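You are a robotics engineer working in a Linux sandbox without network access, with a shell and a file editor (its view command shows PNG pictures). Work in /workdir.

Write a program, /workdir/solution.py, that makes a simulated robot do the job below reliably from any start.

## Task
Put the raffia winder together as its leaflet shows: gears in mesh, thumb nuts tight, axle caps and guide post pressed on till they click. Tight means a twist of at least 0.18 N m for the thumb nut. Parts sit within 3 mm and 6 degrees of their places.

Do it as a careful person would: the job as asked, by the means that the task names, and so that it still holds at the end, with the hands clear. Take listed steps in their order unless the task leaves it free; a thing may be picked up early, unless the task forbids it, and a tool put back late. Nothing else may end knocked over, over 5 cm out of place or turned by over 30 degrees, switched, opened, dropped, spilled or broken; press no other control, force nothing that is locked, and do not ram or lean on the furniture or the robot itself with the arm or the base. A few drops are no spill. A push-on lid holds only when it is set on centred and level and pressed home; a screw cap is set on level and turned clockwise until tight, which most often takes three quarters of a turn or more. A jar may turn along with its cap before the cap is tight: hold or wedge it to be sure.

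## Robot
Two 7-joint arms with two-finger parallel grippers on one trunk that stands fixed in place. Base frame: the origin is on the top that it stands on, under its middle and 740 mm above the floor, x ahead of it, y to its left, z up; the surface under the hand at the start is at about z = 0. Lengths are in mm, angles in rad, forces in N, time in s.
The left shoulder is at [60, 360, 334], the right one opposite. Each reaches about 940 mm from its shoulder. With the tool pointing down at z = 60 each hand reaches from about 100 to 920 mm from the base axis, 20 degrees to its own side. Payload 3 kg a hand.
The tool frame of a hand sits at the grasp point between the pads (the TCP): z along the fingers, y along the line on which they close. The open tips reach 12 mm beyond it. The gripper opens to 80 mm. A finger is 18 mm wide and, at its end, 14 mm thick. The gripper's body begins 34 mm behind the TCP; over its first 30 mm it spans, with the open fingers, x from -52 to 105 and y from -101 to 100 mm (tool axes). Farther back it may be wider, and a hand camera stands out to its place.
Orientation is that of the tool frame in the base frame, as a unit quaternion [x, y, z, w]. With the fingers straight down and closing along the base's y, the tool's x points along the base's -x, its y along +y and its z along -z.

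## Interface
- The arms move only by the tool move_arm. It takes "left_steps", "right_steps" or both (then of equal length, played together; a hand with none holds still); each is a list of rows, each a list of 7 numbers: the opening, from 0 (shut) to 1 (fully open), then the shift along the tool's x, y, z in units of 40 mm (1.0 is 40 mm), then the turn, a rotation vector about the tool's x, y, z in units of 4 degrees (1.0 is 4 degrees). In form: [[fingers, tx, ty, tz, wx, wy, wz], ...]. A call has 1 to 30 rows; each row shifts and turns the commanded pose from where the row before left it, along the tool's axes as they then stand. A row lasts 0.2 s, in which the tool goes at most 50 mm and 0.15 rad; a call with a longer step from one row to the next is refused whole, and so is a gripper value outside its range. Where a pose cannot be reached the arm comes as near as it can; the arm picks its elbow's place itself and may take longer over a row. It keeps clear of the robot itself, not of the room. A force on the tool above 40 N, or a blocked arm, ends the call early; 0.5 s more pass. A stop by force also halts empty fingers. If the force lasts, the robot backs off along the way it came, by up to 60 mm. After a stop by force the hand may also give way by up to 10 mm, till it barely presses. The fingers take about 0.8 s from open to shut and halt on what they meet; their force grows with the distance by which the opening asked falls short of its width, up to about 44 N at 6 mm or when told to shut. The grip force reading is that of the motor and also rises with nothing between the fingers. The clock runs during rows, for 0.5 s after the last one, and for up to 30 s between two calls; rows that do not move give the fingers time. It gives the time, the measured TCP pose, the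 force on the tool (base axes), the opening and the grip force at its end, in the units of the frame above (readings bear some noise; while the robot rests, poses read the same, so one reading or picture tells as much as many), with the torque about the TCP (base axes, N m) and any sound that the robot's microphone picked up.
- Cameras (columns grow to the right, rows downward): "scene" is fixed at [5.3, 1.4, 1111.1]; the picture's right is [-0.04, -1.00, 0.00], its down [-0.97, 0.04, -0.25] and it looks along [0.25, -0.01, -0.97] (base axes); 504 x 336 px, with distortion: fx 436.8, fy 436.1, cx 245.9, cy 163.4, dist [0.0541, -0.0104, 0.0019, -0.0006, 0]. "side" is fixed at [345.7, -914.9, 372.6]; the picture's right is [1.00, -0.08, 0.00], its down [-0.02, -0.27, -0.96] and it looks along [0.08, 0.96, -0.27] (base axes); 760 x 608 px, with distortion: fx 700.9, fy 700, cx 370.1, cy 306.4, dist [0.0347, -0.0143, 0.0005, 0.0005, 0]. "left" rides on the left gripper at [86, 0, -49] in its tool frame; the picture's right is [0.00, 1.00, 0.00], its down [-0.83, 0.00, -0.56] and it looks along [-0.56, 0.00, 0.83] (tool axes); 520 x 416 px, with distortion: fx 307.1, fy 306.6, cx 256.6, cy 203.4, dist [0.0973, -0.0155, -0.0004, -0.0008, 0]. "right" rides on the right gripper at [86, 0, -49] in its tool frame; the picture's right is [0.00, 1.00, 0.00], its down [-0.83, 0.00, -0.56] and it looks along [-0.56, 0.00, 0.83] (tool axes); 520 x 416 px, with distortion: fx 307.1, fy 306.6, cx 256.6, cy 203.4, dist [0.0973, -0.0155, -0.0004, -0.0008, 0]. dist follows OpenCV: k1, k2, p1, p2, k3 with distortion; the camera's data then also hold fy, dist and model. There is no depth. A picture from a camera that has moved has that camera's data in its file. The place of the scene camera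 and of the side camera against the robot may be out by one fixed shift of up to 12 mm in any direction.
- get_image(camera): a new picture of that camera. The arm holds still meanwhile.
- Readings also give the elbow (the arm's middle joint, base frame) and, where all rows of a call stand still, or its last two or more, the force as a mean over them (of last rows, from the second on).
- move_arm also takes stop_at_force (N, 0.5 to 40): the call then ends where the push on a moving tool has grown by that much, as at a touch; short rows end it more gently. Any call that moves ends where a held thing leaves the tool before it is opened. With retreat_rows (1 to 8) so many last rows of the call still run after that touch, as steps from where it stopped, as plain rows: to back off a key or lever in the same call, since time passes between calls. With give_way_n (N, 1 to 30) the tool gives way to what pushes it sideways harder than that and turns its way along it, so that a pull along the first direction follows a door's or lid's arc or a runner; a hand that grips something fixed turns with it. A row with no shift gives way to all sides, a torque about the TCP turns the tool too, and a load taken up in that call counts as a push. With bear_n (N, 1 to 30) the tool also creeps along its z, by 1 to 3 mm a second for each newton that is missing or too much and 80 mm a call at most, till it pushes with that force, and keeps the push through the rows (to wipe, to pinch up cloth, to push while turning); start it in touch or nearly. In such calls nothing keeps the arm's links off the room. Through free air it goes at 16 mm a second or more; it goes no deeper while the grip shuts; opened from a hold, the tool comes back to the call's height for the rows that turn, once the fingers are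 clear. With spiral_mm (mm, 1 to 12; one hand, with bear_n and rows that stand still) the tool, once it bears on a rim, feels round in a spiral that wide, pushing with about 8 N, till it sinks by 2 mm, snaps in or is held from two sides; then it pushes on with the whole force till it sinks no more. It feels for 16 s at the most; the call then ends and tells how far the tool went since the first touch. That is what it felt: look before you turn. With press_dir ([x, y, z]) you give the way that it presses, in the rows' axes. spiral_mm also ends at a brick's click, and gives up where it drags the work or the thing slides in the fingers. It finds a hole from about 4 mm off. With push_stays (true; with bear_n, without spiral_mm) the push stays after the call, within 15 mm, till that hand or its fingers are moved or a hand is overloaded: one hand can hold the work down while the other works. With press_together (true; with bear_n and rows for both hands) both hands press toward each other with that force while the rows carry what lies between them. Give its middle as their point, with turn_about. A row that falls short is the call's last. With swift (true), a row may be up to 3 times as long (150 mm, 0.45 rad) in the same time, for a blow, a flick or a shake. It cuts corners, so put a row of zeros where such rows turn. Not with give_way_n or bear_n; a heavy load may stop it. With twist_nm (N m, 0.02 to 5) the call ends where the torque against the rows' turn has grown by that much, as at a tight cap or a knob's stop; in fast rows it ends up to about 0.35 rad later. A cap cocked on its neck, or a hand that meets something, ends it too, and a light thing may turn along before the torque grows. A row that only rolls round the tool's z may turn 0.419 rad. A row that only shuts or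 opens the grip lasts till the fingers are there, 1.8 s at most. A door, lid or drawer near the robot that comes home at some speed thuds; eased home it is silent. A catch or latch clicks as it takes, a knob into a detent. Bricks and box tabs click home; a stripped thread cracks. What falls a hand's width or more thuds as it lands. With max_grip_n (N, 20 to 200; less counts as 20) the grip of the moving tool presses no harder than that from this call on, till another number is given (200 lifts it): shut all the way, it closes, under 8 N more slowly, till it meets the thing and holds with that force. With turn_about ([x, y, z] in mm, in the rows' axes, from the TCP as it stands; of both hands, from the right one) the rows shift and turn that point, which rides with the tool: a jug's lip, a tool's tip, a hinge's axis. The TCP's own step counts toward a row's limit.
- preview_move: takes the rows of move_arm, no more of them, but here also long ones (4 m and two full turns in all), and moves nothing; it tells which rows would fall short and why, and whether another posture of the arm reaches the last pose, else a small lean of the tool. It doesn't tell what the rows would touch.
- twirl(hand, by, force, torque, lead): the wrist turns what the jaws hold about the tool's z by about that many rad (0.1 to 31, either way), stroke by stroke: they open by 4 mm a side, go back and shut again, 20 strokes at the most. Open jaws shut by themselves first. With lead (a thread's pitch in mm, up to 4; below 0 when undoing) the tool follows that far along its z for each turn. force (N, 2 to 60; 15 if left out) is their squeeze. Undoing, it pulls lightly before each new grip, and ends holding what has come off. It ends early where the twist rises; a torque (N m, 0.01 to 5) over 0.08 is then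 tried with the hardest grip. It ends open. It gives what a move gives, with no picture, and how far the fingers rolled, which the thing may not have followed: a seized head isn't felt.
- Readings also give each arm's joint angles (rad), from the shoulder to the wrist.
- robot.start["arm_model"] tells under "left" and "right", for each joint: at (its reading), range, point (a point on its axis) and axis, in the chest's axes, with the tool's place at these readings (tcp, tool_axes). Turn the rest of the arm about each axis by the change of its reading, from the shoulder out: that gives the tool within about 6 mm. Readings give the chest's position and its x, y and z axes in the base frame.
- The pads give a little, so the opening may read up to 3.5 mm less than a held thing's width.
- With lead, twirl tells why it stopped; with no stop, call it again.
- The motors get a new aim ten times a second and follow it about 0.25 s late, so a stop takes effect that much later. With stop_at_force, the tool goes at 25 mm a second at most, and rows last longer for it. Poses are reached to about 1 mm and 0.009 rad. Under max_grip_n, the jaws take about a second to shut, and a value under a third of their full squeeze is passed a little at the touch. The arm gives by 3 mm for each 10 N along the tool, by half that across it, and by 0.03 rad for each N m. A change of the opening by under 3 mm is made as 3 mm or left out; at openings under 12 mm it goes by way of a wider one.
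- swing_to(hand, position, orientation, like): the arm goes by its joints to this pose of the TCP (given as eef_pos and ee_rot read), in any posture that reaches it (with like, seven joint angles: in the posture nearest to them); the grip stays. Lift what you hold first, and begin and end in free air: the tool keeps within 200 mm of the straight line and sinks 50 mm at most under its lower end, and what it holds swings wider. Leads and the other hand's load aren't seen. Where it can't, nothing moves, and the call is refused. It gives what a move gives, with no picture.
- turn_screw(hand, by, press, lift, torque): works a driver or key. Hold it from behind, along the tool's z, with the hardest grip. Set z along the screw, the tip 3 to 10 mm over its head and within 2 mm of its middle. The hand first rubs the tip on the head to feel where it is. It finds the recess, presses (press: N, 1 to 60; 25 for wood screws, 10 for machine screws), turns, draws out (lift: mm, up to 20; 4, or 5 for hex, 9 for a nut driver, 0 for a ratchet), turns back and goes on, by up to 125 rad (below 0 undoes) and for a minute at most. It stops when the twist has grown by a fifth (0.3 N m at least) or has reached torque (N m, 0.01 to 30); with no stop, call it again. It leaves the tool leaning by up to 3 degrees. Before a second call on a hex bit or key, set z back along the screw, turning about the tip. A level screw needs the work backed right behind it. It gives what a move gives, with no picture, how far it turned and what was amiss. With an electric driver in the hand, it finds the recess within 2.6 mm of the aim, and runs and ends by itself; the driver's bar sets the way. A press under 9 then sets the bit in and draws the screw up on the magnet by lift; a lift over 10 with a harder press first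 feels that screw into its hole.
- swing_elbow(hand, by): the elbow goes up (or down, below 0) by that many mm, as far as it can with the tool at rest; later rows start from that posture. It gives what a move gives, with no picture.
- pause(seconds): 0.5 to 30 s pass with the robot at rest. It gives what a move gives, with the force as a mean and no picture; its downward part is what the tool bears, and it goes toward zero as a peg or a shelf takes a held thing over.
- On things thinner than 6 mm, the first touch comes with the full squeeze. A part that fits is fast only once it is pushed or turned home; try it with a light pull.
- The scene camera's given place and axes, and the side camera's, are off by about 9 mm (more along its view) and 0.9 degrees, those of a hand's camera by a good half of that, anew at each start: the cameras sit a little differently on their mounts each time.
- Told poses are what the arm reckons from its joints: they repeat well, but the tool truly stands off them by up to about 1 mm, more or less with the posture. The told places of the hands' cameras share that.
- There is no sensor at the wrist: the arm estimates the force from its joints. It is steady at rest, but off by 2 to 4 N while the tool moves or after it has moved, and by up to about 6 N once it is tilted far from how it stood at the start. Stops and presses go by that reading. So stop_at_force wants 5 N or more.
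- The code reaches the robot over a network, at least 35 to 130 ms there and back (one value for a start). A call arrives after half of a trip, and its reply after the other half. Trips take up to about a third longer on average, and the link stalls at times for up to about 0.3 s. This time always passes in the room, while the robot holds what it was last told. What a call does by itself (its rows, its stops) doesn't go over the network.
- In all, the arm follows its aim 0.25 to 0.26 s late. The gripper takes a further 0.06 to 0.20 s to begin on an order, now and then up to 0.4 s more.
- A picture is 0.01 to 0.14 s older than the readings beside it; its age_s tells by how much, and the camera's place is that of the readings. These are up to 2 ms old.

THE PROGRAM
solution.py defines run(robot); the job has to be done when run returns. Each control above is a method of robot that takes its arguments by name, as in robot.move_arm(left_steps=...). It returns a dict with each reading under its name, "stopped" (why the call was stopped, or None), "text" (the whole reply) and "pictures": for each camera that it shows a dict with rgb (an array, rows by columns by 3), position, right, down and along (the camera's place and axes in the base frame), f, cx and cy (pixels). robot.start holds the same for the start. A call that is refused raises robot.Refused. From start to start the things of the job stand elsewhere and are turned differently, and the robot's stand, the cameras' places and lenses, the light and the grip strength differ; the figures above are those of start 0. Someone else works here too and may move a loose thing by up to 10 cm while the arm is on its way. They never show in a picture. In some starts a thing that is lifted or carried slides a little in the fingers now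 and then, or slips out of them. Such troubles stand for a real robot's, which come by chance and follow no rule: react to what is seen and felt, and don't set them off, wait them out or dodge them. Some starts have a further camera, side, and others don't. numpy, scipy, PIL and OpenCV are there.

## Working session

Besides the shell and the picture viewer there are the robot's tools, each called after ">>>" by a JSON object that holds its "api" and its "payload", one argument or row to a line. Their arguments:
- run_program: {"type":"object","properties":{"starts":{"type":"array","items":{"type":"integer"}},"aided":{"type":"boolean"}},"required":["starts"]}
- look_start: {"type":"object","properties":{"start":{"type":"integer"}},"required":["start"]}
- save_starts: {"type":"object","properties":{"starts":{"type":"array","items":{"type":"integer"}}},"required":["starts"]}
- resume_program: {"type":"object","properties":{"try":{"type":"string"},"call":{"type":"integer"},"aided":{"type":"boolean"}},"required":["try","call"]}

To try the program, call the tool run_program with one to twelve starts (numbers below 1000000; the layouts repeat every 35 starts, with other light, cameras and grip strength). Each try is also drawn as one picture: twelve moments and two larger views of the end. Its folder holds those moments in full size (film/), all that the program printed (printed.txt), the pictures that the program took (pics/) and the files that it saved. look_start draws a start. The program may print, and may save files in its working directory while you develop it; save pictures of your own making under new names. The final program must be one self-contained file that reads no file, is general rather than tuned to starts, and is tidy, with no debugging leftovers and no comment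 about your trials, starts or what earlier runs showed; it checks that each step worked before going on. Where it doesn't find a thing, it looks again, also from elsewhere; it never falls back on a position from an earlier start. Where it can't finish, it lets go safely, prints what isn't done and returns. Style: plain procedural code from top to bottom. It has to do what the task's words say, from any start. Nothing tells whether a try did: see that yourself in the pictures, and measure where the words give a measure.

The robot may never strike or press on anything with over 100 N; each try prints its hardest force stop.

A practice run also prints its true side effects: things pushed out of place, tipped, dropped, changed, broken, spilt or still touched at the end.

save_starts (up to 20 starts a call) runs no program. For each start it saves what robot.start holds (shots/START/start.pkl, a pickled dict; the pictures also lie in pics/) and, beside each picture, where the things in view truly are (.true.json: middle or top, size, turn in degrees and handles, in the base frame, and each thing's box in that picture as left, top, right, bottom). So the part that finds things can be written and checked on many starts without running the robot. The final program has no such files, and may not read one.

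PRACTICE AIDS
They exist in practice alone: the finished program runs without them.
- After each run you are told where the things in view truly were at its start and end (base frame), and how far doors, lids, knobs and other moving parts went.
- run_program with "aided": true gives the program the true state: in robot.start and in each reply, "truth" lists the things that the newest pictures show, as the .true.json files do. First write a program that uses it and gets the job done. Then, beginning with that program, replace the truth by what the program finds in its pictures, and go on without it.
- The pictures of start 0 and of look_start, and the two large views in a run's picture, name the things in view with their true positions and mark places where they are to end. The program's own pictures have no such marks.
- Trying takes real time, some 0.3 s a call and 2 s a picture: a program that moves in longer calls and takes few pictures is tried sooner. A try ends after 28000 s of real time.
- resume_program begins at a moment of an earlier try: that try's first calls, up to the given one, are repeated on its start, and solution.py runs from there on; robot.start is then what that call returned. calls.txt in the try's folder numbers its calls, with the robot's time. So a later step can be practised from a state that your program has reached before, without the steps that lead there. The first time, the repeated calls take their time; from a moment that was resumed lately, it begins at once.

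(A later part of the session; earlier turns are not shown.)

View /workdir/v/a.png

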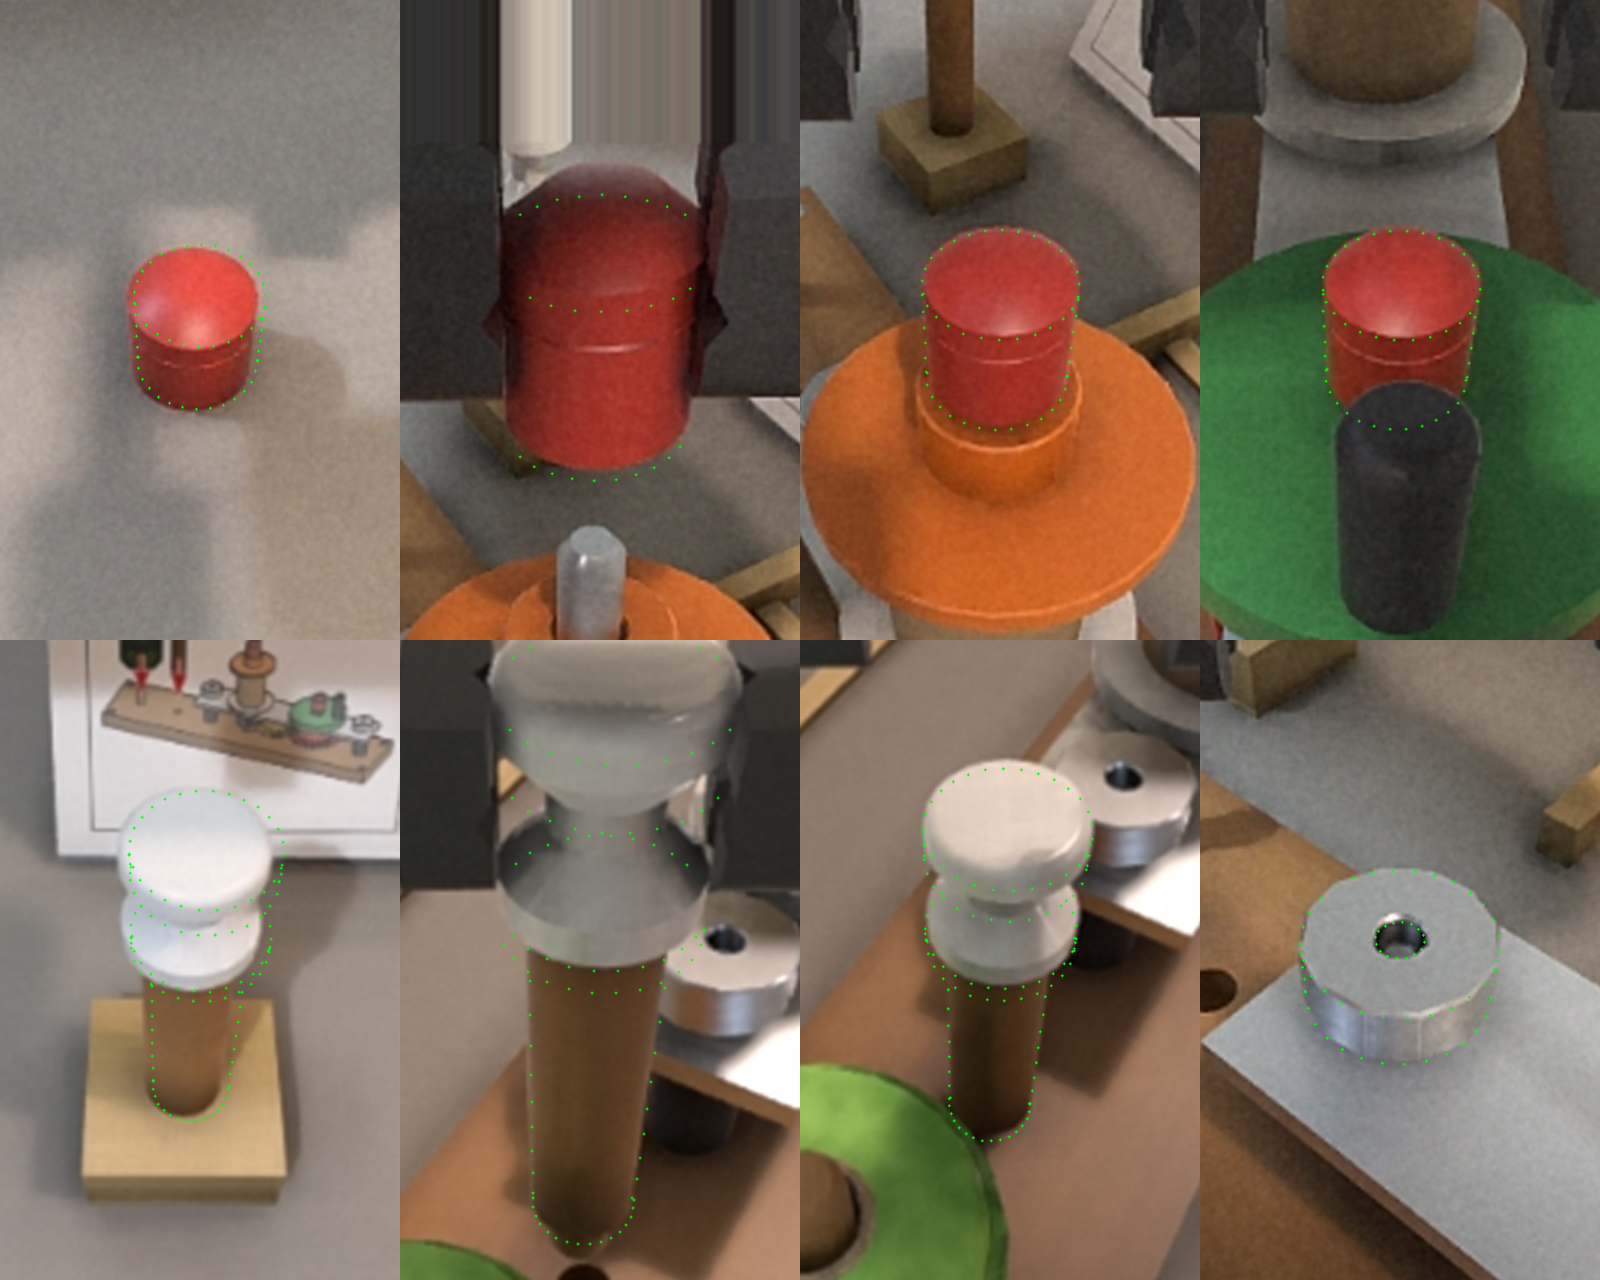

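```bash
cd /workdir && ls && wc -l src/* && cat mk.py && cat src/a_head.py src/d_motion.py
```

```text
__pycache__
ba0.py
ba1.py
cams.pkl
cmp.py
dev.py
ed.py
ex.py
ex2.py
extra.py
hard.py
kin.py
leaflets.pkl
lf.py
lib0.py
mech.py
mk.py
mk.sh
mont.py
obs.py
pics
pr.sh
q.py
reach.py
rs.py
runs
sh.py
shots
sim.py
solution.py
src
start0
t.py
t1.py
tv.py
v
vis0.py
vis1.py
  259 src/a_head.py
  222 src/b_vision.py
  121 src/c_detect.py
  253 src/d_motion.py
  125 src/e_map.py
  215 src/f_parts.py
  155 src/g_steps.py
 1350 total
# python mk.py [until] [run_dir step] ; extra.py is appended when present and EXTRA=1
import sys,os,base64,pickle
src=''.join(open('src/'+f).read() for f in sorted(os.listdir('src')) if f.endswith('.py'))
if sys.argv[1:2]==['final']: open('solution.py','w').write(src); sys.exit()
until=int(sys.argv[1]) if len(sys.argv)>1 else 99
res=''
if len(sys.argv)>3:
    b=open(f'runs/{sys.argv[2]}/state_{sys.argv[3]}.pkl','rb').read();res=base64.b64encode(b).decode();print('resume at call',pickle.loads(b)['n'])
extra=open('extra.py').read() if os.environ.get('EXTRA') else ''
open('solution.py','w').write(src+extra+open('dev.py').read()+f'\nUNTIL={until}\nRESUME={res!r}\n'+("DEV['verbose']=1\n" if os.environ.get('V') else ''))
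"""Puts the raffia winder together in the order of its leaflet.

The base is found in the scene picture, and each hand camera is calibrated on it. The hand cameras
then find the loose parts by their outlines and colours. Every part is looked at again before it is
gripped, in the fingers before it is fitted, and in its place afterwards.

Lengths are in mm and angles in degrees. A pose is a pair of a position and a rotation matrix. The
kit's frame lies on the table under the middle of the base, x toward the leaflet, y along the base.
"""
import functools
import itertools

import cv2
import numpy as np
from scipy.spatial.distance import cdist
from scipy.spatial.transform import Rotation

# ---------------------------------------------------------------------------------------- the kit

WOODEN_PIN, POST_HOLE, NEAR_STUD, TALL_AXLE, SHORT_AXLE, MEDIUM_AXLE, FAR_STUD = 148, 98, 52, -2, -41, -95, -158
PINS = {WOODEN_PIN: (5.4, 78), NEAR_STUD: (2.9, 63), TALL_AXLE: (4, 138), SHORT_AXLE: (4, 45),
        MEDIUM_AXLE: (4, 83), FAR_STUD: (2.9, 63)}  # place along the base: radius, top
GUARD_REST, POST_STAND, WALL = (115, 0, 12), (100, 190, 0), (390, 0, 0)

# rounds: (x, y, bottom, top, radius); blocks: (bottom, top, half length, half width);
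# rings: (x, y, z, radius), edges that hide nothing; socket: (z, half side) of a square hole;
# teeth: their number; period: the smallest turn after which the thing looks the same;
# hold: (width, height of the fingertips) for the grip.
SHAPES = {
    'base': dict(blocks=[(0, 18, 42, 185)], rounds=[(0, y, 18, top - 3, r) for y, (r, top) in PINS.items()],
                 rings=[(0, POST_HOLE, 18, 5)] + [(x, y, 18.3, 3.5) for x in (-32, 32) for y in (-176, 176)]),
    'wall': dict(blocks=[(0, 700, 1, 1000)]),
    'stand': dict(blocks=[(0, 16, 20, 20)]),
    'rest': dict(blocks=[(0, 12, 32, 5)]),
    'mast': dict(rounds=[(0, 0, 0, 85, 50)] + [(-0.2 * z, 0, 104 + z, 144 + z, 20) for z in range(0, 480, 40)],
                 blocks=[(84, 104, 76, 28)]),
    'pedestal': dict(rounds=[(0, 0, 0, 140, 72), (0, 0, 140, 640, 62), (-50, 0, 0, 90, 90)]),
    'guard': dict(blocks=[(0, 5, 22, 120)], period=360, hold=(44, 1),
                  rings=[(0, 105, 5, 3.2), (0, 51, 5, 11.5), (0, -42, 5, 11.5), (0, -105, 5, 3.2)]),
    'post': dict(rounds=[(0, 0, 16, 70, 8), (0, 0, 70, 73, 11.3), (0, 0, 88, 94, 11)], hold=(22, 76)),
    'large gear': dict(teeth=20, rounds=[(0, 0, 9.4, 24.4, 10.3)], blocks=[(24.4, 37.8, 7.05, 7.05)],
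                       rings=[(0, 0, 39.7, 4.1)], period=90, hold=(20.6, 14)),
    'middle gear': dict(teeth=16, rounds=[(0, 0, 9.4, 16.8, 10.4)], rings=[(0, 0, 16.8, 4.2)],
                        period=22.5, hold=(20.6, 11.5)),
    'small gear': dict(teeth=10, rounds=[(0, 0, 9.4, 24.4, 10.3)], blocks=[(24.4, 37.8, 7.05, 7.05)],
                       rings=[(0, 0, 39.7, 4.1)], period=180, hold=(20.6, 14)),
    'wheel': dict(rounds=[(0, 0, 0, 9.8, 35.9), (27.1, 0, 9.8, 38, 6.7)], socket=(9.8, 7.23),
                  period=360, hold=(72, 2)),
    'flange': dict(rounds=[(0, 0, 0, 4, 27.9), (0, 0, 4, 15.9, 10.8)], rings=[(0, 0, 15.9, 4.35)], hold=(21.6, 7)),
    'spool': dict(rounds=[(0, 0, 3, 45, 25.2)], rings=[(0, 0, 50, 21.8), (0, 0, 50, 6.6)], hold=(51, 30)),
    'reel': dict(rounds=[(0, 0, 0, 4.6, 28), (0, 0, 4.6, 50.2, 14)], rings=[(0, 0, 52.5, 12.2), (0, 0, 52.5, 4.3)],
                 hold=(28, 44)),
    'core': dict(rounds=[(0, 0, 0, 47.5, 17.95)], rings=[(0, 0, 47.5, 14.5)], hold=(36, 38)),
    'pillar': dict(rounds=[(0, 0, 0, 27.9, 8.9)], rings=[(0, 0, 27.9, 3.35)], hold=(18, 17)),
    'cap': dict(rounds=[(0, 0, 0, 15.7, 9.1)], hold=(18.2, 5)),
    'bush': dict(rounds=[(0, 0, 0, 9.3, 9.3)], rings=[(0, 0, 9.3, 4.25)], hold=(18.6, 1.7)),
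    'nut': dict(rounds=[(0, 0, 4, 13.6, 12.6)], rings=[(0, 0, 13.6, 3.1)], hold=(25.5, 4.5)),
}
LOOSE = {'large gear': 1, 'middle gear': 1, 'small gear': 1, 'wheel': 1, 'flange': 1, 'spool': 1, 'reel': 1,
         'core': 1, 'pillar': 2, 'cap': 2, 'bush': 3, 'nut': 2}
# Hue and least saturation against the table's colour; the grey parts have limits of lightness instead.
HUES = {'large gear': (-2, 0.3), 'cap': (-2, 0.3), 'flange': (-45, 0.3), 'core': (-63, 0.08), 'bush': (-78, 0.3),
        'middle gear': (-85, 0.3), 'spool': (-119, 0.3), 'wheel': (-145, 0.3), 'small gear': (122, 0.3)}
GREYS = {'pillar': (-3, -0.2), 'nut': (-0.7, 3), 'reel': (-0.6, 3)}
SOFT = ('core', 'spool')
DOUBTFUL, SURE = 0.4, 0.5  # scores of a sighting
LEAFLET_SLOPE = np.array([0.48, 0, 0.877])

# -------------------------------------------------------------------------------------- the robot

HANDS = ('left', 'right')
SIDE = {'left': 1, 'right': -1}
SHOULDER = {hand: np.array([60, 360.0 * SIDE[hand], 334]) for hand in HANDS}
CAMERA_PLACE, CAMERA_LOOK = np.array([86, 0, -49.0]), np.array([-0.56, 0, 0.83])
SPANS = 215, 705  # least and greatest distance of the wrist from the shoulder
WRIST_MIDDLE, WRIST_RANGE = -45, 150  # the left tool's yaw from its bearing; the right one is mirrored
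UP = np.array([0, 0, 1.0])
TIPS = 12.3
PALM_ROOM = 28  # how far a pin may stand up between the fingers, from the TCP
ALL_TILTS = (-15, 0, 12, 25, 35, 45, 53)
GOOD_PLAN = 6

# Boxes in the tool frame, (x from, x to, y from, y to, front end in z); all reach back to the wrist.
# The fingers' y counts from the pad's face.
FINGER_BOXES = np.array([[-9, 9, 0, 15, TIPS], [-10, 10, 8, 17, -3], [-10, 10, 8, 20, -6], [-11, 11, 8, 25, -11],
                         [-11, 11, 8, 30, -18]])
BODY_BOXES = np.array([[-21, 21, -94, 94, -34], [-21, 21, -102, 102, -44], [-53, -21, -17, 17, -45],
                       [21, 40, -6, 6, -83], [40, 56, -6, 6, -77], [56, 72, -6, 6, -70], [72, 108, -15, 15, -44],
                       [-26, 26, -102, 102, -90], [-45, 45, -45, 45, -100], [-70, 70, -70, 70, -125]], float)

state = {}


class Trouble(Exception):
    """A step cannot be finished."""


# --------------------------------------------------------------------------------------- geometry

def unit(v):
    return v / np.maximum(np.linalg.norm(v, axis=-1, keepdims=True), 1e-9)


def wrap(angle, period=360):
    return (angle + period / 2) % period - period / 2


def turn(x=0, y=0, z=0):
    """The rotation matrix of a rotation vector."""
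    return cv2.Rodrigues(np.radians([x, y, z]).astype(float))[0]


def turn_vector(rotation):
    return np.degrees(Rotation.from_matrix(rotation).as_rotvec())


def yaw_of(rotation):
    return np.degrees(np.arctan2(rotation[1, 0] - rotation[0, 1], rotation[0, 0] + rotation[1, 1]))


def placed(pose, points):
    return np.asarray(points, float) @ pose[1].T + pose[0]


def local(pose, points):
    return (np.asarray(points, float) - pose[0]) @ pose[1]


def compose(outer, inner):
    return placed(outer, inner[0]), outer[1] @ inner[1]


def inverse(pose):
    return -pose[0] @ pose[1], pose[1].T


def upright(position, yaw=0):
    return np.array(position, float), turn(z=yaw)


def shifted(pose, shift):
    return pose[0] + shift, pose[1]


def mesh(*axes):
    """All combinations of the values along the axes, one to a row."""
    return np.stack(np.meshgrid(*axes, indexing='ij'), -1).reshape(-1, len(axes)).astype(float)


def ring(x, y, z, radius, count=28):
    """Points on a level circle, and the directions of the circle there."""
    angles = (np.arange(count) + 0.5) * 2 * np.pi / count
    out = np.stack([np.cos(angles), np.sin(angles), 0 * angles], 1)
    return [x, y, z] + radius * out, np.cross(UP, out)


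def line(start, end, count):
    start, end = np.array(start, float), np.array(end, float)
    share = (np.arange(count)[:, None] + 0.5) / count
    return start + share * (end - start), np.tile(unit(end - start), (count, 1))


def rectangle(z, half_x, half_y):
    corners = [(half_x, half_y, z), (-half_x, half_y, z), (-half_x, -half_y, z), (half_x, -half_y, z)]
    counts = [int(4 + half / 5) for half in (half_x, half_y, half_x, half_y)]
    return [line(corners[i], corners[(i + 1) % 4], counts[i]) for i in range(4)]


def join(pieces):
    return np.vstack([piece[0] for piece in pieces]), np.vstack([piece[1] for piece in pieces])


def tooth_outline(teeth):
    pitch = 1.5 * teeth
    flank = [(pitch - 3.6, 2.3), (pitch, 2.2), (pitch + 2.7, 0.96)]
    tooth = [(r, -half / r) for r, half in flank] + [(r, half / r) for r, half in flank[::-1]]
    corners = np.array([[r * np.cos(a + k * 2 * np.pi / teeth), r * np.sin(a + k * 2 * np.pi / teeth), 9.4]
                        for k in range(teeth) for r, a in tooth])
    following = np.roll(corners, -1, 0)
    return (corners + following) / 2, unit(following - corners)


def solids(kind, teeth_by=2.7):
    """The cylinders of a thing; a gear's disc reaches that far beyond its pitch circle."""
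    shape = SHAPES[kind]
    disc = [(0, 0, 0, 9.4, 1.5 * shape['teeth'] + teeth_by)] if 'teeth' in shape else []
    return disc + shape.get('rounds', [])


def radius_of(kind):
    return max([np.hypot(x, y) + r for x, y, _, _, r in solids(kind)]
               + [np.hypot(*block[2:]) for block in SHAPES[kind].get('blocks', [])])


def height_of(kind):
    shape = SHAPES[kind]
    return max([solid[3] for solid in solids(kind)] + [mark[2] for mark in shape.get('rings', [])]
               + [block[1] for block in shape.get('blocks', [])])


def beside(kind, pose, points):
    """How far the points lie beside a thing, seen from above."""
    seen = np.abs(local(pose, points)[..., :2])
    if kind in ('base', 'guard', 'stand'):
        return np.linalg.norm(np.maximum(seen - SHAPES[kind]['blocks'][0][2:], 0), axis=-1)
    return np.maximum(np.linalg.norm(seen, axis=-1) - radius_of(kind), 0)


def behind_box(points, eye, low, high):
    """Which points a box hides from the eye."""
    ray = eye - points
    ray[np.abs(ray) < 1e-9] = 1e-9
    a, b = (low - points) / ray, (high - points) / ray
    return np.maximum(np.minimum(a, b).max(1), 0) < np.minimum(np.maximum(a, b).min(1), 1)


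def behind_shape(kind, points, eye, grow=-0.3):
    """Which points a thing hides from the eye, all in the thing's own frame."""
    hidden = np.zeros(len(points), bool)
    ray = eye - points
    rise = np.where(np.abs(ray[:, 2]) < 1e-9, 1e-9, ray[:, 2])
    for x, y, bottom, top, radius in solids(kind, 2.7 if grow > 0 else -3.6):
        a, b = (bottom - grow - points[:, 2]) / rise, (top + grow - points[:, 2]) / rise
        enter, leave = np.maximum(np.minimum(a, b), 0), np.minimum(np.maximum(a, b), 1)
        out = points[:, :2] - [x, y]
        nearest = np.clip(-(out * ray[:, :2]).sum(1) / ((ray[:, :2] ** 2).sum(1) + 1e-9), enter, leave)
        hidden |= (enter < leave) & (np.hypot(*(out + nearest[:, None] * ray[:, :2]).T) < radius + grow)
    for bottom, top, half_x, half_y in SHAPES[kind].get('blocks', []):
        hidden |= behind_box(points, eye, np.array([-half_x, -half_y, bottom]) - grow,
                             np.array([half_x, half_y, top]) + grow)
    return hidden


def outline(kind, eye):
    """Points and directions of the edges that a thing shows to the eye, in its own frame."""
    if kind == 'leaflet':
        rows = [line(s * LEAFLET_SLOPE + [0, -200, 3], s * LEAFLET_SLOPE + [0, 200, 3], 30) for s in (0, 98, 186, 303)]
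        columns = [line([0, y, 3], 270 * LEAFLET_SLOPE + [0, y, 3], 20) for y in (-207.5, -40, 119, 207.5)]
        return join(rows + columns)
    shape = SHAPES[kind]
    pieces = [ring(*mark, 16) for mark in shape.get('rings', [])]
    for x, y, bottom, top, radius in shape.get('rounds', []):
        if kind != 'base':
            pieces += [ring(x, y, bottom, radius), ring(x, y, top, radius)]
        toward = eye[:2] - [x, y]
        spread = np.arccos(min(radius / max(np.linalg.norm(toward), 1e-9), 1))
        for angle in np.arctan2(toward[1], toward[0]) + np.array([-spread, spread]):
            foot = [x + radius * np.cos(angle), y + radius * np.sin(angle)]
            pieces.append(line([*foot, bottom], [*foot, top], int(min(1 + (top - bottom) / 3, 10))))
    for bottom, top, half_x, half_y in shape.get('blocks', []):
        pieces += rectangle(top, half_x, half_y)
    if 'socket' in shape:
        pieces += rectangle(*shape['socket'], shape['socket'][1])
    if 'teeth' in shape:
        pieces.append(tooth_outline(shape['teeth']))
    points, directions = join(pieces)
    shown = ~behind_shape(kind, points, eye)
    return points[shown], directions[shown]



# ------------------------------------------------------------------------------- room for the arm

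def other_hand(hand):
    return HANDS[1 - HANDS.index(hand)]


def tool_axes(yaw, tilt=0, roll=0):
    """The fingers point down; a positive tilt lifts the camera, and a roll lifts one finger."""
    return turn(z=yaw) @ turn(x=roll) @ turn(y=tilt) * [-1, 1, -1]


def to_polar(hand, tool):
    """Bearing and distance from the shoulder, height, and the tool's yaw from that bearing, tilt and roll."""
    out = tool[0] - SHOULDER[hand]
    bearing = np.degrees(np.arctan2(out[1], out[0]))
    yaw, roll, tilt = Rotation.from_matrix(tool[1] * [-1, 1, -1]).as_euler('ZXY', degrees=True)
    middle = WRIST_MIDDLE * SIDE[hand]
    return np.array([bearing, np.hypot(*out[:2]), tool[0][2], wrap(yaw - bearing - middle) + middle, tilt, roll])


def from_polar(hand, polar):
    bearing, distance, height, yaw, tilt, roll = polar
    return SHOULDER[hand] * [1, 1, 0] + turn(z=bearing) @ [distance, 0, height], tool_axes(bearing + yaw, tilt, roll)


def forearm(hand, tool):
    """Points from the wrist to the raised elbow, and the wrist's distance from the shoulder."""
    flange = placed(tool, [0, 0, -207])
    wrist = flange + 88 * tool[1] @ unit(local((flange, tool[1]), SHOULDER[hand]) * [1, 1, 0])
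    span, along = np.linalg.norm(wrist - SHOULDER[hand]), unit(wrist - SHOULDER[hand])
    foot = (327 ** 2 - 393 ** 2 + span ** 2) / (2 * span)
    elbow = SHOULDER[hand] + foot * along + np.sqrt(max(327 ** 2 - foot ** 2, 0)) * unit(UP - along * along[2])
    return np.vstack([flange, wrist + np.outer([0, 0.2, 0.4, 0.7, 1], elbow - wrist)]), span


def strain(hand, tool):
    """How awkward a pose is for the arm; infinite where it is out of reach."""
    _, distance, _, yaw, tilt, _ = to_polar(hand, tool)
    span, twist = forearm(hand, tool)[1], abs(yaw - WRIST_MIDDLE * SIDE[hand])
    crowding = 230 / np.linalg.norm((tool[0] - SHOULDER[other_hand(hand)])[:2])
    hunch = 224 / np.linalg.norm((placed(tool, [0, 0, -125]) - SHOULDER[hand])[:2])
    limits = np.array([twist / WRIST_RANGE, crowding, span / SPANS[1], SPANS[0] / span, hunch])
    askew = abs(tilt * np.sin(np.radians(yaw))) * (400 / distance) ** 2
    cost = (askew / 20) ** 2 + (yaw / 250) ** 2 + limits ** [8, 8, 8, 16, 40] @ [1, 1, 2, 3, 4]
    return cost if limits.max() < 1 else np.inf


@functools.cache
def surface(kind):
    """Points spread over a thing, in its own frame."""
    if kind == 'wall':
        return mesh([0], range(-1000, 1001, 40), range(20, 701, 40))
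    if kind == 'leaflet':
        front = np.outer(np.linspace(0, 306, 30), LEAFLET_SLOPE)
        profile = np.vstack([front, line(front[-1], [215, 0, 0], 10)[0]])
        return (profile[:, None] + mesh([0], np.linspace(-209, 209, 31), [2])).reshape(-1, 3)
    points = []
    for x, y, bottom, top, radius in solids(kind):
        step = max(8, radius / 2.5)
        points += [ring(x, y, z, radius, int(8 + radius / 2))[0] for z in np.arange(top, bottom, -1.5 * step)]
        points += [ring(x, y, top, r, int(4 + r / 2))[0] for r in np.arange(radius - step, 0, -step)]
    points += [ring(*mark, 8)[0] for mark in SHAPES[kind].get('rings', [])]
    points += [[[0, y, top]] for y, (_, top) in PINS.items() if kind == 'base']
    for _, top, half_x, half_y in SHAPES[kind].get('blocks', []):
        points.append(mesh(*[np.linspace(-half, half, int(2 + half / 5)) for half in (half_x, half_y)], [top]))
    return np.vstack(points)


def cloud_of(things):
    """The points of all the things, and the number of the thing that each belongs to."""
    clouds = [placed(thing['pose'], surface(thing['kind'])) for thing in things]
    return np.vstack(clouds), np.repeat(np.arange(len(clouds)), [len(cloud) for cloud in clouds])


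def box_gaps(points, boxes):
    """How far each point lies from the nearest of the boxes."""
    x, y, z = points.T[..., None]
    beyond = np.array([np.maximum(boxes[:, 0] - x, x - boxes[:, 1]), np.maximum(boxes[:, 2] - y, y - boxes[:, 3]),
                       np.maximum(z - boxes[:, 4], -200 - z)])
    return np.sqrt((np.maximum(beyond, 0) ** 2).sum(0).min(1))


def gaps(hand, tool, opening, cloud, below=1, load=None):
    """How far the arm and its load stay from each thing, and last from the table.

    Whatever lies more than `below` under the fingertips and the load doesn't count.
    """
    points, owners = cloud
    fingers = FINGER_BOXES + np.array([0, 0, 1, 1, 0]) * opening / 2
    boxes = np.vstack([BODY_BOXES, fingers, fingers[:, [0, 1, 3, 2, 4]] * [1, 1, -1, -1, 1]])
    corners = placed(tool, np.stack([boxes[:, [i, j, 4]] for i in (0, 1) for j in (2, 3)], 1))[..., 2].min(1)
    carried = load and compose(tool, load['grip'])
    lowest = min(corners.min(), carried[0][2] if load else np.inf)
    near = (points[:, 2] > lowest - below) & (np.abs(points - placed(tool, [0, 0, -90])).max(1) < 190)
    found = box_gaps(local(tool, points[near]), boxes)
    if load:
        under = np.maximum(carried[0][2] - points[near, 2], 0)
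        found = np.minimum(found, np.hypot(beside(load['kind'], carried, points[near]), under))
    result = np.full(owners[-1] + 2, 99.0)
    np.minimum.at(result, owners[near], found)
    high = (points[:, 2] > 110) & (np.abs(points[:, :2] - SHOULDER[hand][:2]).max(1) > 80)
    np.minimum.at(result, owners[high], cdist(points[high], forearm(hand, tool)[0]).min(1) - 68)
    result[-1] = corners[:len(BODY_BOXES)].min()
    return result


def pose_cost(hand, tool, opening, cloud):
    """How awkward and how cramped a pose is; infinite where it won't do."""
    cost = strain(hand, tool)
    if cost == np.inf:
        return cost
    room = gaps(hand, tool, opening, cloud)
    return cost + (30 / room ** 2).sum() if room.min() > 0.5 else np.inf


def leg_between(hand, first, last):
    """Closely spaced poses on an arc round the shoulder."""
    bearing, outward, rise, yaw, tilt, roll = last - first
    length = np.linalg.norm([np.radians(bearing) * max(first[1], last[1]), outward, rise])
    count = int(np.ceil(max(length / 23, np.linalg.norm([bearing + yaw, tilt, roll]) / 4) - 0.02))
    return [from_polar(hand, first + (last - first) * (i + 1) / count) for i in range(count)]


def routes(hand, start, goal, opening, cloud, load):
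    """Clear ways from one pose up, across and down to another, the lowest first."""
    first, last = to_polar(hand, start), to_polar(hand, goal)
    floor = 65 + max(TIPS + 5, start[0][2] - placed(start, load['grip'][0])[2] if load else 0)
    heights = sorted({max(height, floor, first[2], last[2]) for height in (0, 130, 170, 210, 260, 320, 400)})
    for margin, height, distance in itertools.product((15, 4), heights, (None, 430, 340)):
        ends = [np.array([end[0], end[1], height, *end[3:]]) for end in (first, last)]
        detour = [np.array([end[0], distance, *end[2:]]) for end in ends if distance]
        corners = [first, ends[0], *detour, ends[1], last]
        legs = [leg_between(hand, a, b) for a, b in zip(corners, corners[1:])]
        checks = [(pose, margin) for leg in legs[1:-1] for pose in leg] + [(pose, 2) for pose in legs[0] + legs[-1]]
        if all(SPANS[0] - 6 < forearm(hand, pose)[1] < SPANS[1] + 6 for pose, _ in checks) and all(
                gaps(hand, pose, opening, cloud, room, load).min() > room for pose, room in checks):
            yield [pose for leg in legs for pose in leg[::-2][::-1] + leg[-1:]] + [goal]


# ----------------------------------------------------------------------------------------- moving

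def call(control, **arguments):
    """Calls one of the robot's controls and keeps the readings."""
    reply = getattr(state['robot'], control)(**arguments)
    state['reading'] = {**state['reading'], **reply}
    return reply


def tool_pose(hand):
    reading = state['reading']
    return np.array(reading[hand + '_eef_pos'], float), Rotation.from_quat(reading[hand + '_ee_rot']).as_matrix()


def grip_width(hand):
    return state['reading'][hand + '_grip_width']


def all_things(*without):
    return [thing for thing in state['fixed'] + state['fitted'] + state['loose']
            if not any(thing is other for other in without)]


def rows_along(hand, poses, step):
    """The rows that lead from the tool's pose through the poses, at most `step` long each."""
    rows, start = [], tool_pose(hand)
    for end in poses:
        shift, spin = end[0] - start[0], turn_vector(start[1].T @ end[1])
        count = int(max(np.linalg.norm(shift), np.linalg.norm(spin) / 0.175) / step) + 1
        for i in range(count):
            axes = start[1] @ turn(*spin * i / count)
            rows.append([state['opening'][hand] / 80, *(shift @ axes / count / 40), *(spin / count / 4)])
        start = end
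    return np.array(rows).tolist()


def move(hand, poses, step=48, rest=0, **options):
    """Moves the tool through the poses and rests for some rows; gives the last reply."""
    rows = rows_along(hand, poses, step) + [[state['opening'][hand] / 80, 0, 0, 0, 0, 0, 0]] * rest
    for first in range(0, len(rows), 30):
        reply = call('move_arm', **{hand + '_steps': rows[first:first + 30]}, **options)
        if reply['stopped']:
            break
    load = state['load'][hand]
    if load and grip_width(hand) < SHAPES[load['kind']]['hold'][0] / 2:
        state['load'][hand] = None
        state['last seen'][load['kind']] = tool_pose(hand)[0] * [1, 1, 0]
        raise Trouble(f'the {load["kind"]} slipped from the fingers')
    return reply


def set_opening(hand, opening, **options):
    state['opening'][hand] = opening
    move(hand, [], rest=1, **options)


def travel(hand, goal, opening=None):
    """Takes the tool to a pose in free air by a clear way; tells whether it got there."""
    width = max(grip_width(hand), opening or 0)
    ways = routes(hand, tool_pose(hand), goal, width, cloud_of(all_things()), state['load'][hand])
    for poses in itertools.islice(ways, 4):
        outline_rows = rows_along(hand, poses[::-1 - len(poses) // 26][::-1], 1000)
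        if 'every row is in reach' in call('preview_move', **{hand + '_steps': outline_rows})['text']:
            state['opening'][hand] = state['opening'][hand] if opening is None else opening
            state['parked'][hand] = False
            if move(hand, poses, rest=1)['stopped']:
                raise Trouble(f'the {hand} arm was stopped on its way')
            if np.linalg.norm(forearm(hand, goal)[0][-1] - state['reading'][hand + '_elbow']) > 90:
                call('swing_elbow', hand=hand, by=300)
            return np.linalg.norm(tool_pose(hand)[0] - goal[0]) < 5
    return False


def settle(hand, goal):
    """Takes out what is left between the tool's pose and the goal."""
    for _ in range(2):
        position, axes = tool_pose(hand)
        if np.linalg.norm((goal[0] - position)[:2]) > 0.8 or np.linalg.norm(turn_vector(axes.T @ goal[1])) > 0.4:
            move(hand, [goal], step=15, rest=1)


def park(hand):
    """Takes an arm out of the other one's way."""
    for bearing in (55, 35, 15, -5, -25):
        for distance, height in ((400, 330), (340, 420)):
            goal = from_polar(hand, [SIDE[hand] * bearing, distance, height, 0, 0, 0])
            if not state['parked'][hand] and gaps(hand, goal, 80, cloud_of(all_things())).min() > 45:
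                state['parked'][hand] = travel(hand, goal)


def look(hand):
    """A new view from a hand's camera."""
    view = make_view(call('get_image', camera=hand)['pictures'][hand], opening=grip_width(hand))
    view.update(hand=hand, tool=compose(view['told'], inverse(state['mount'][hand])))
    return corrected(view, state['fix'][hand])


def viewpoint(target, distance, yaw, tilt=0):
    """The tool pose from which the hand's camera has the target in the middle of its picture."""
    axes = tool_axes(yaw, tilt)
    return target - axes @ (CAMERA_PLACE + distance * CAMERA_LOOK), axes


def look_from(hand, poses):
    """A view from the first of the poses that the hand gets to, or None."""
    cloud = cloud_of(all_things())
    for pose in poses:
        if strain(hand, pose) < np.inf and gaps(hand, pose, 80, cloud, 15).min() > 15:
            park(other_hand(hand))
            if travel(hand, pose):
                return look(hand)
    return None
```

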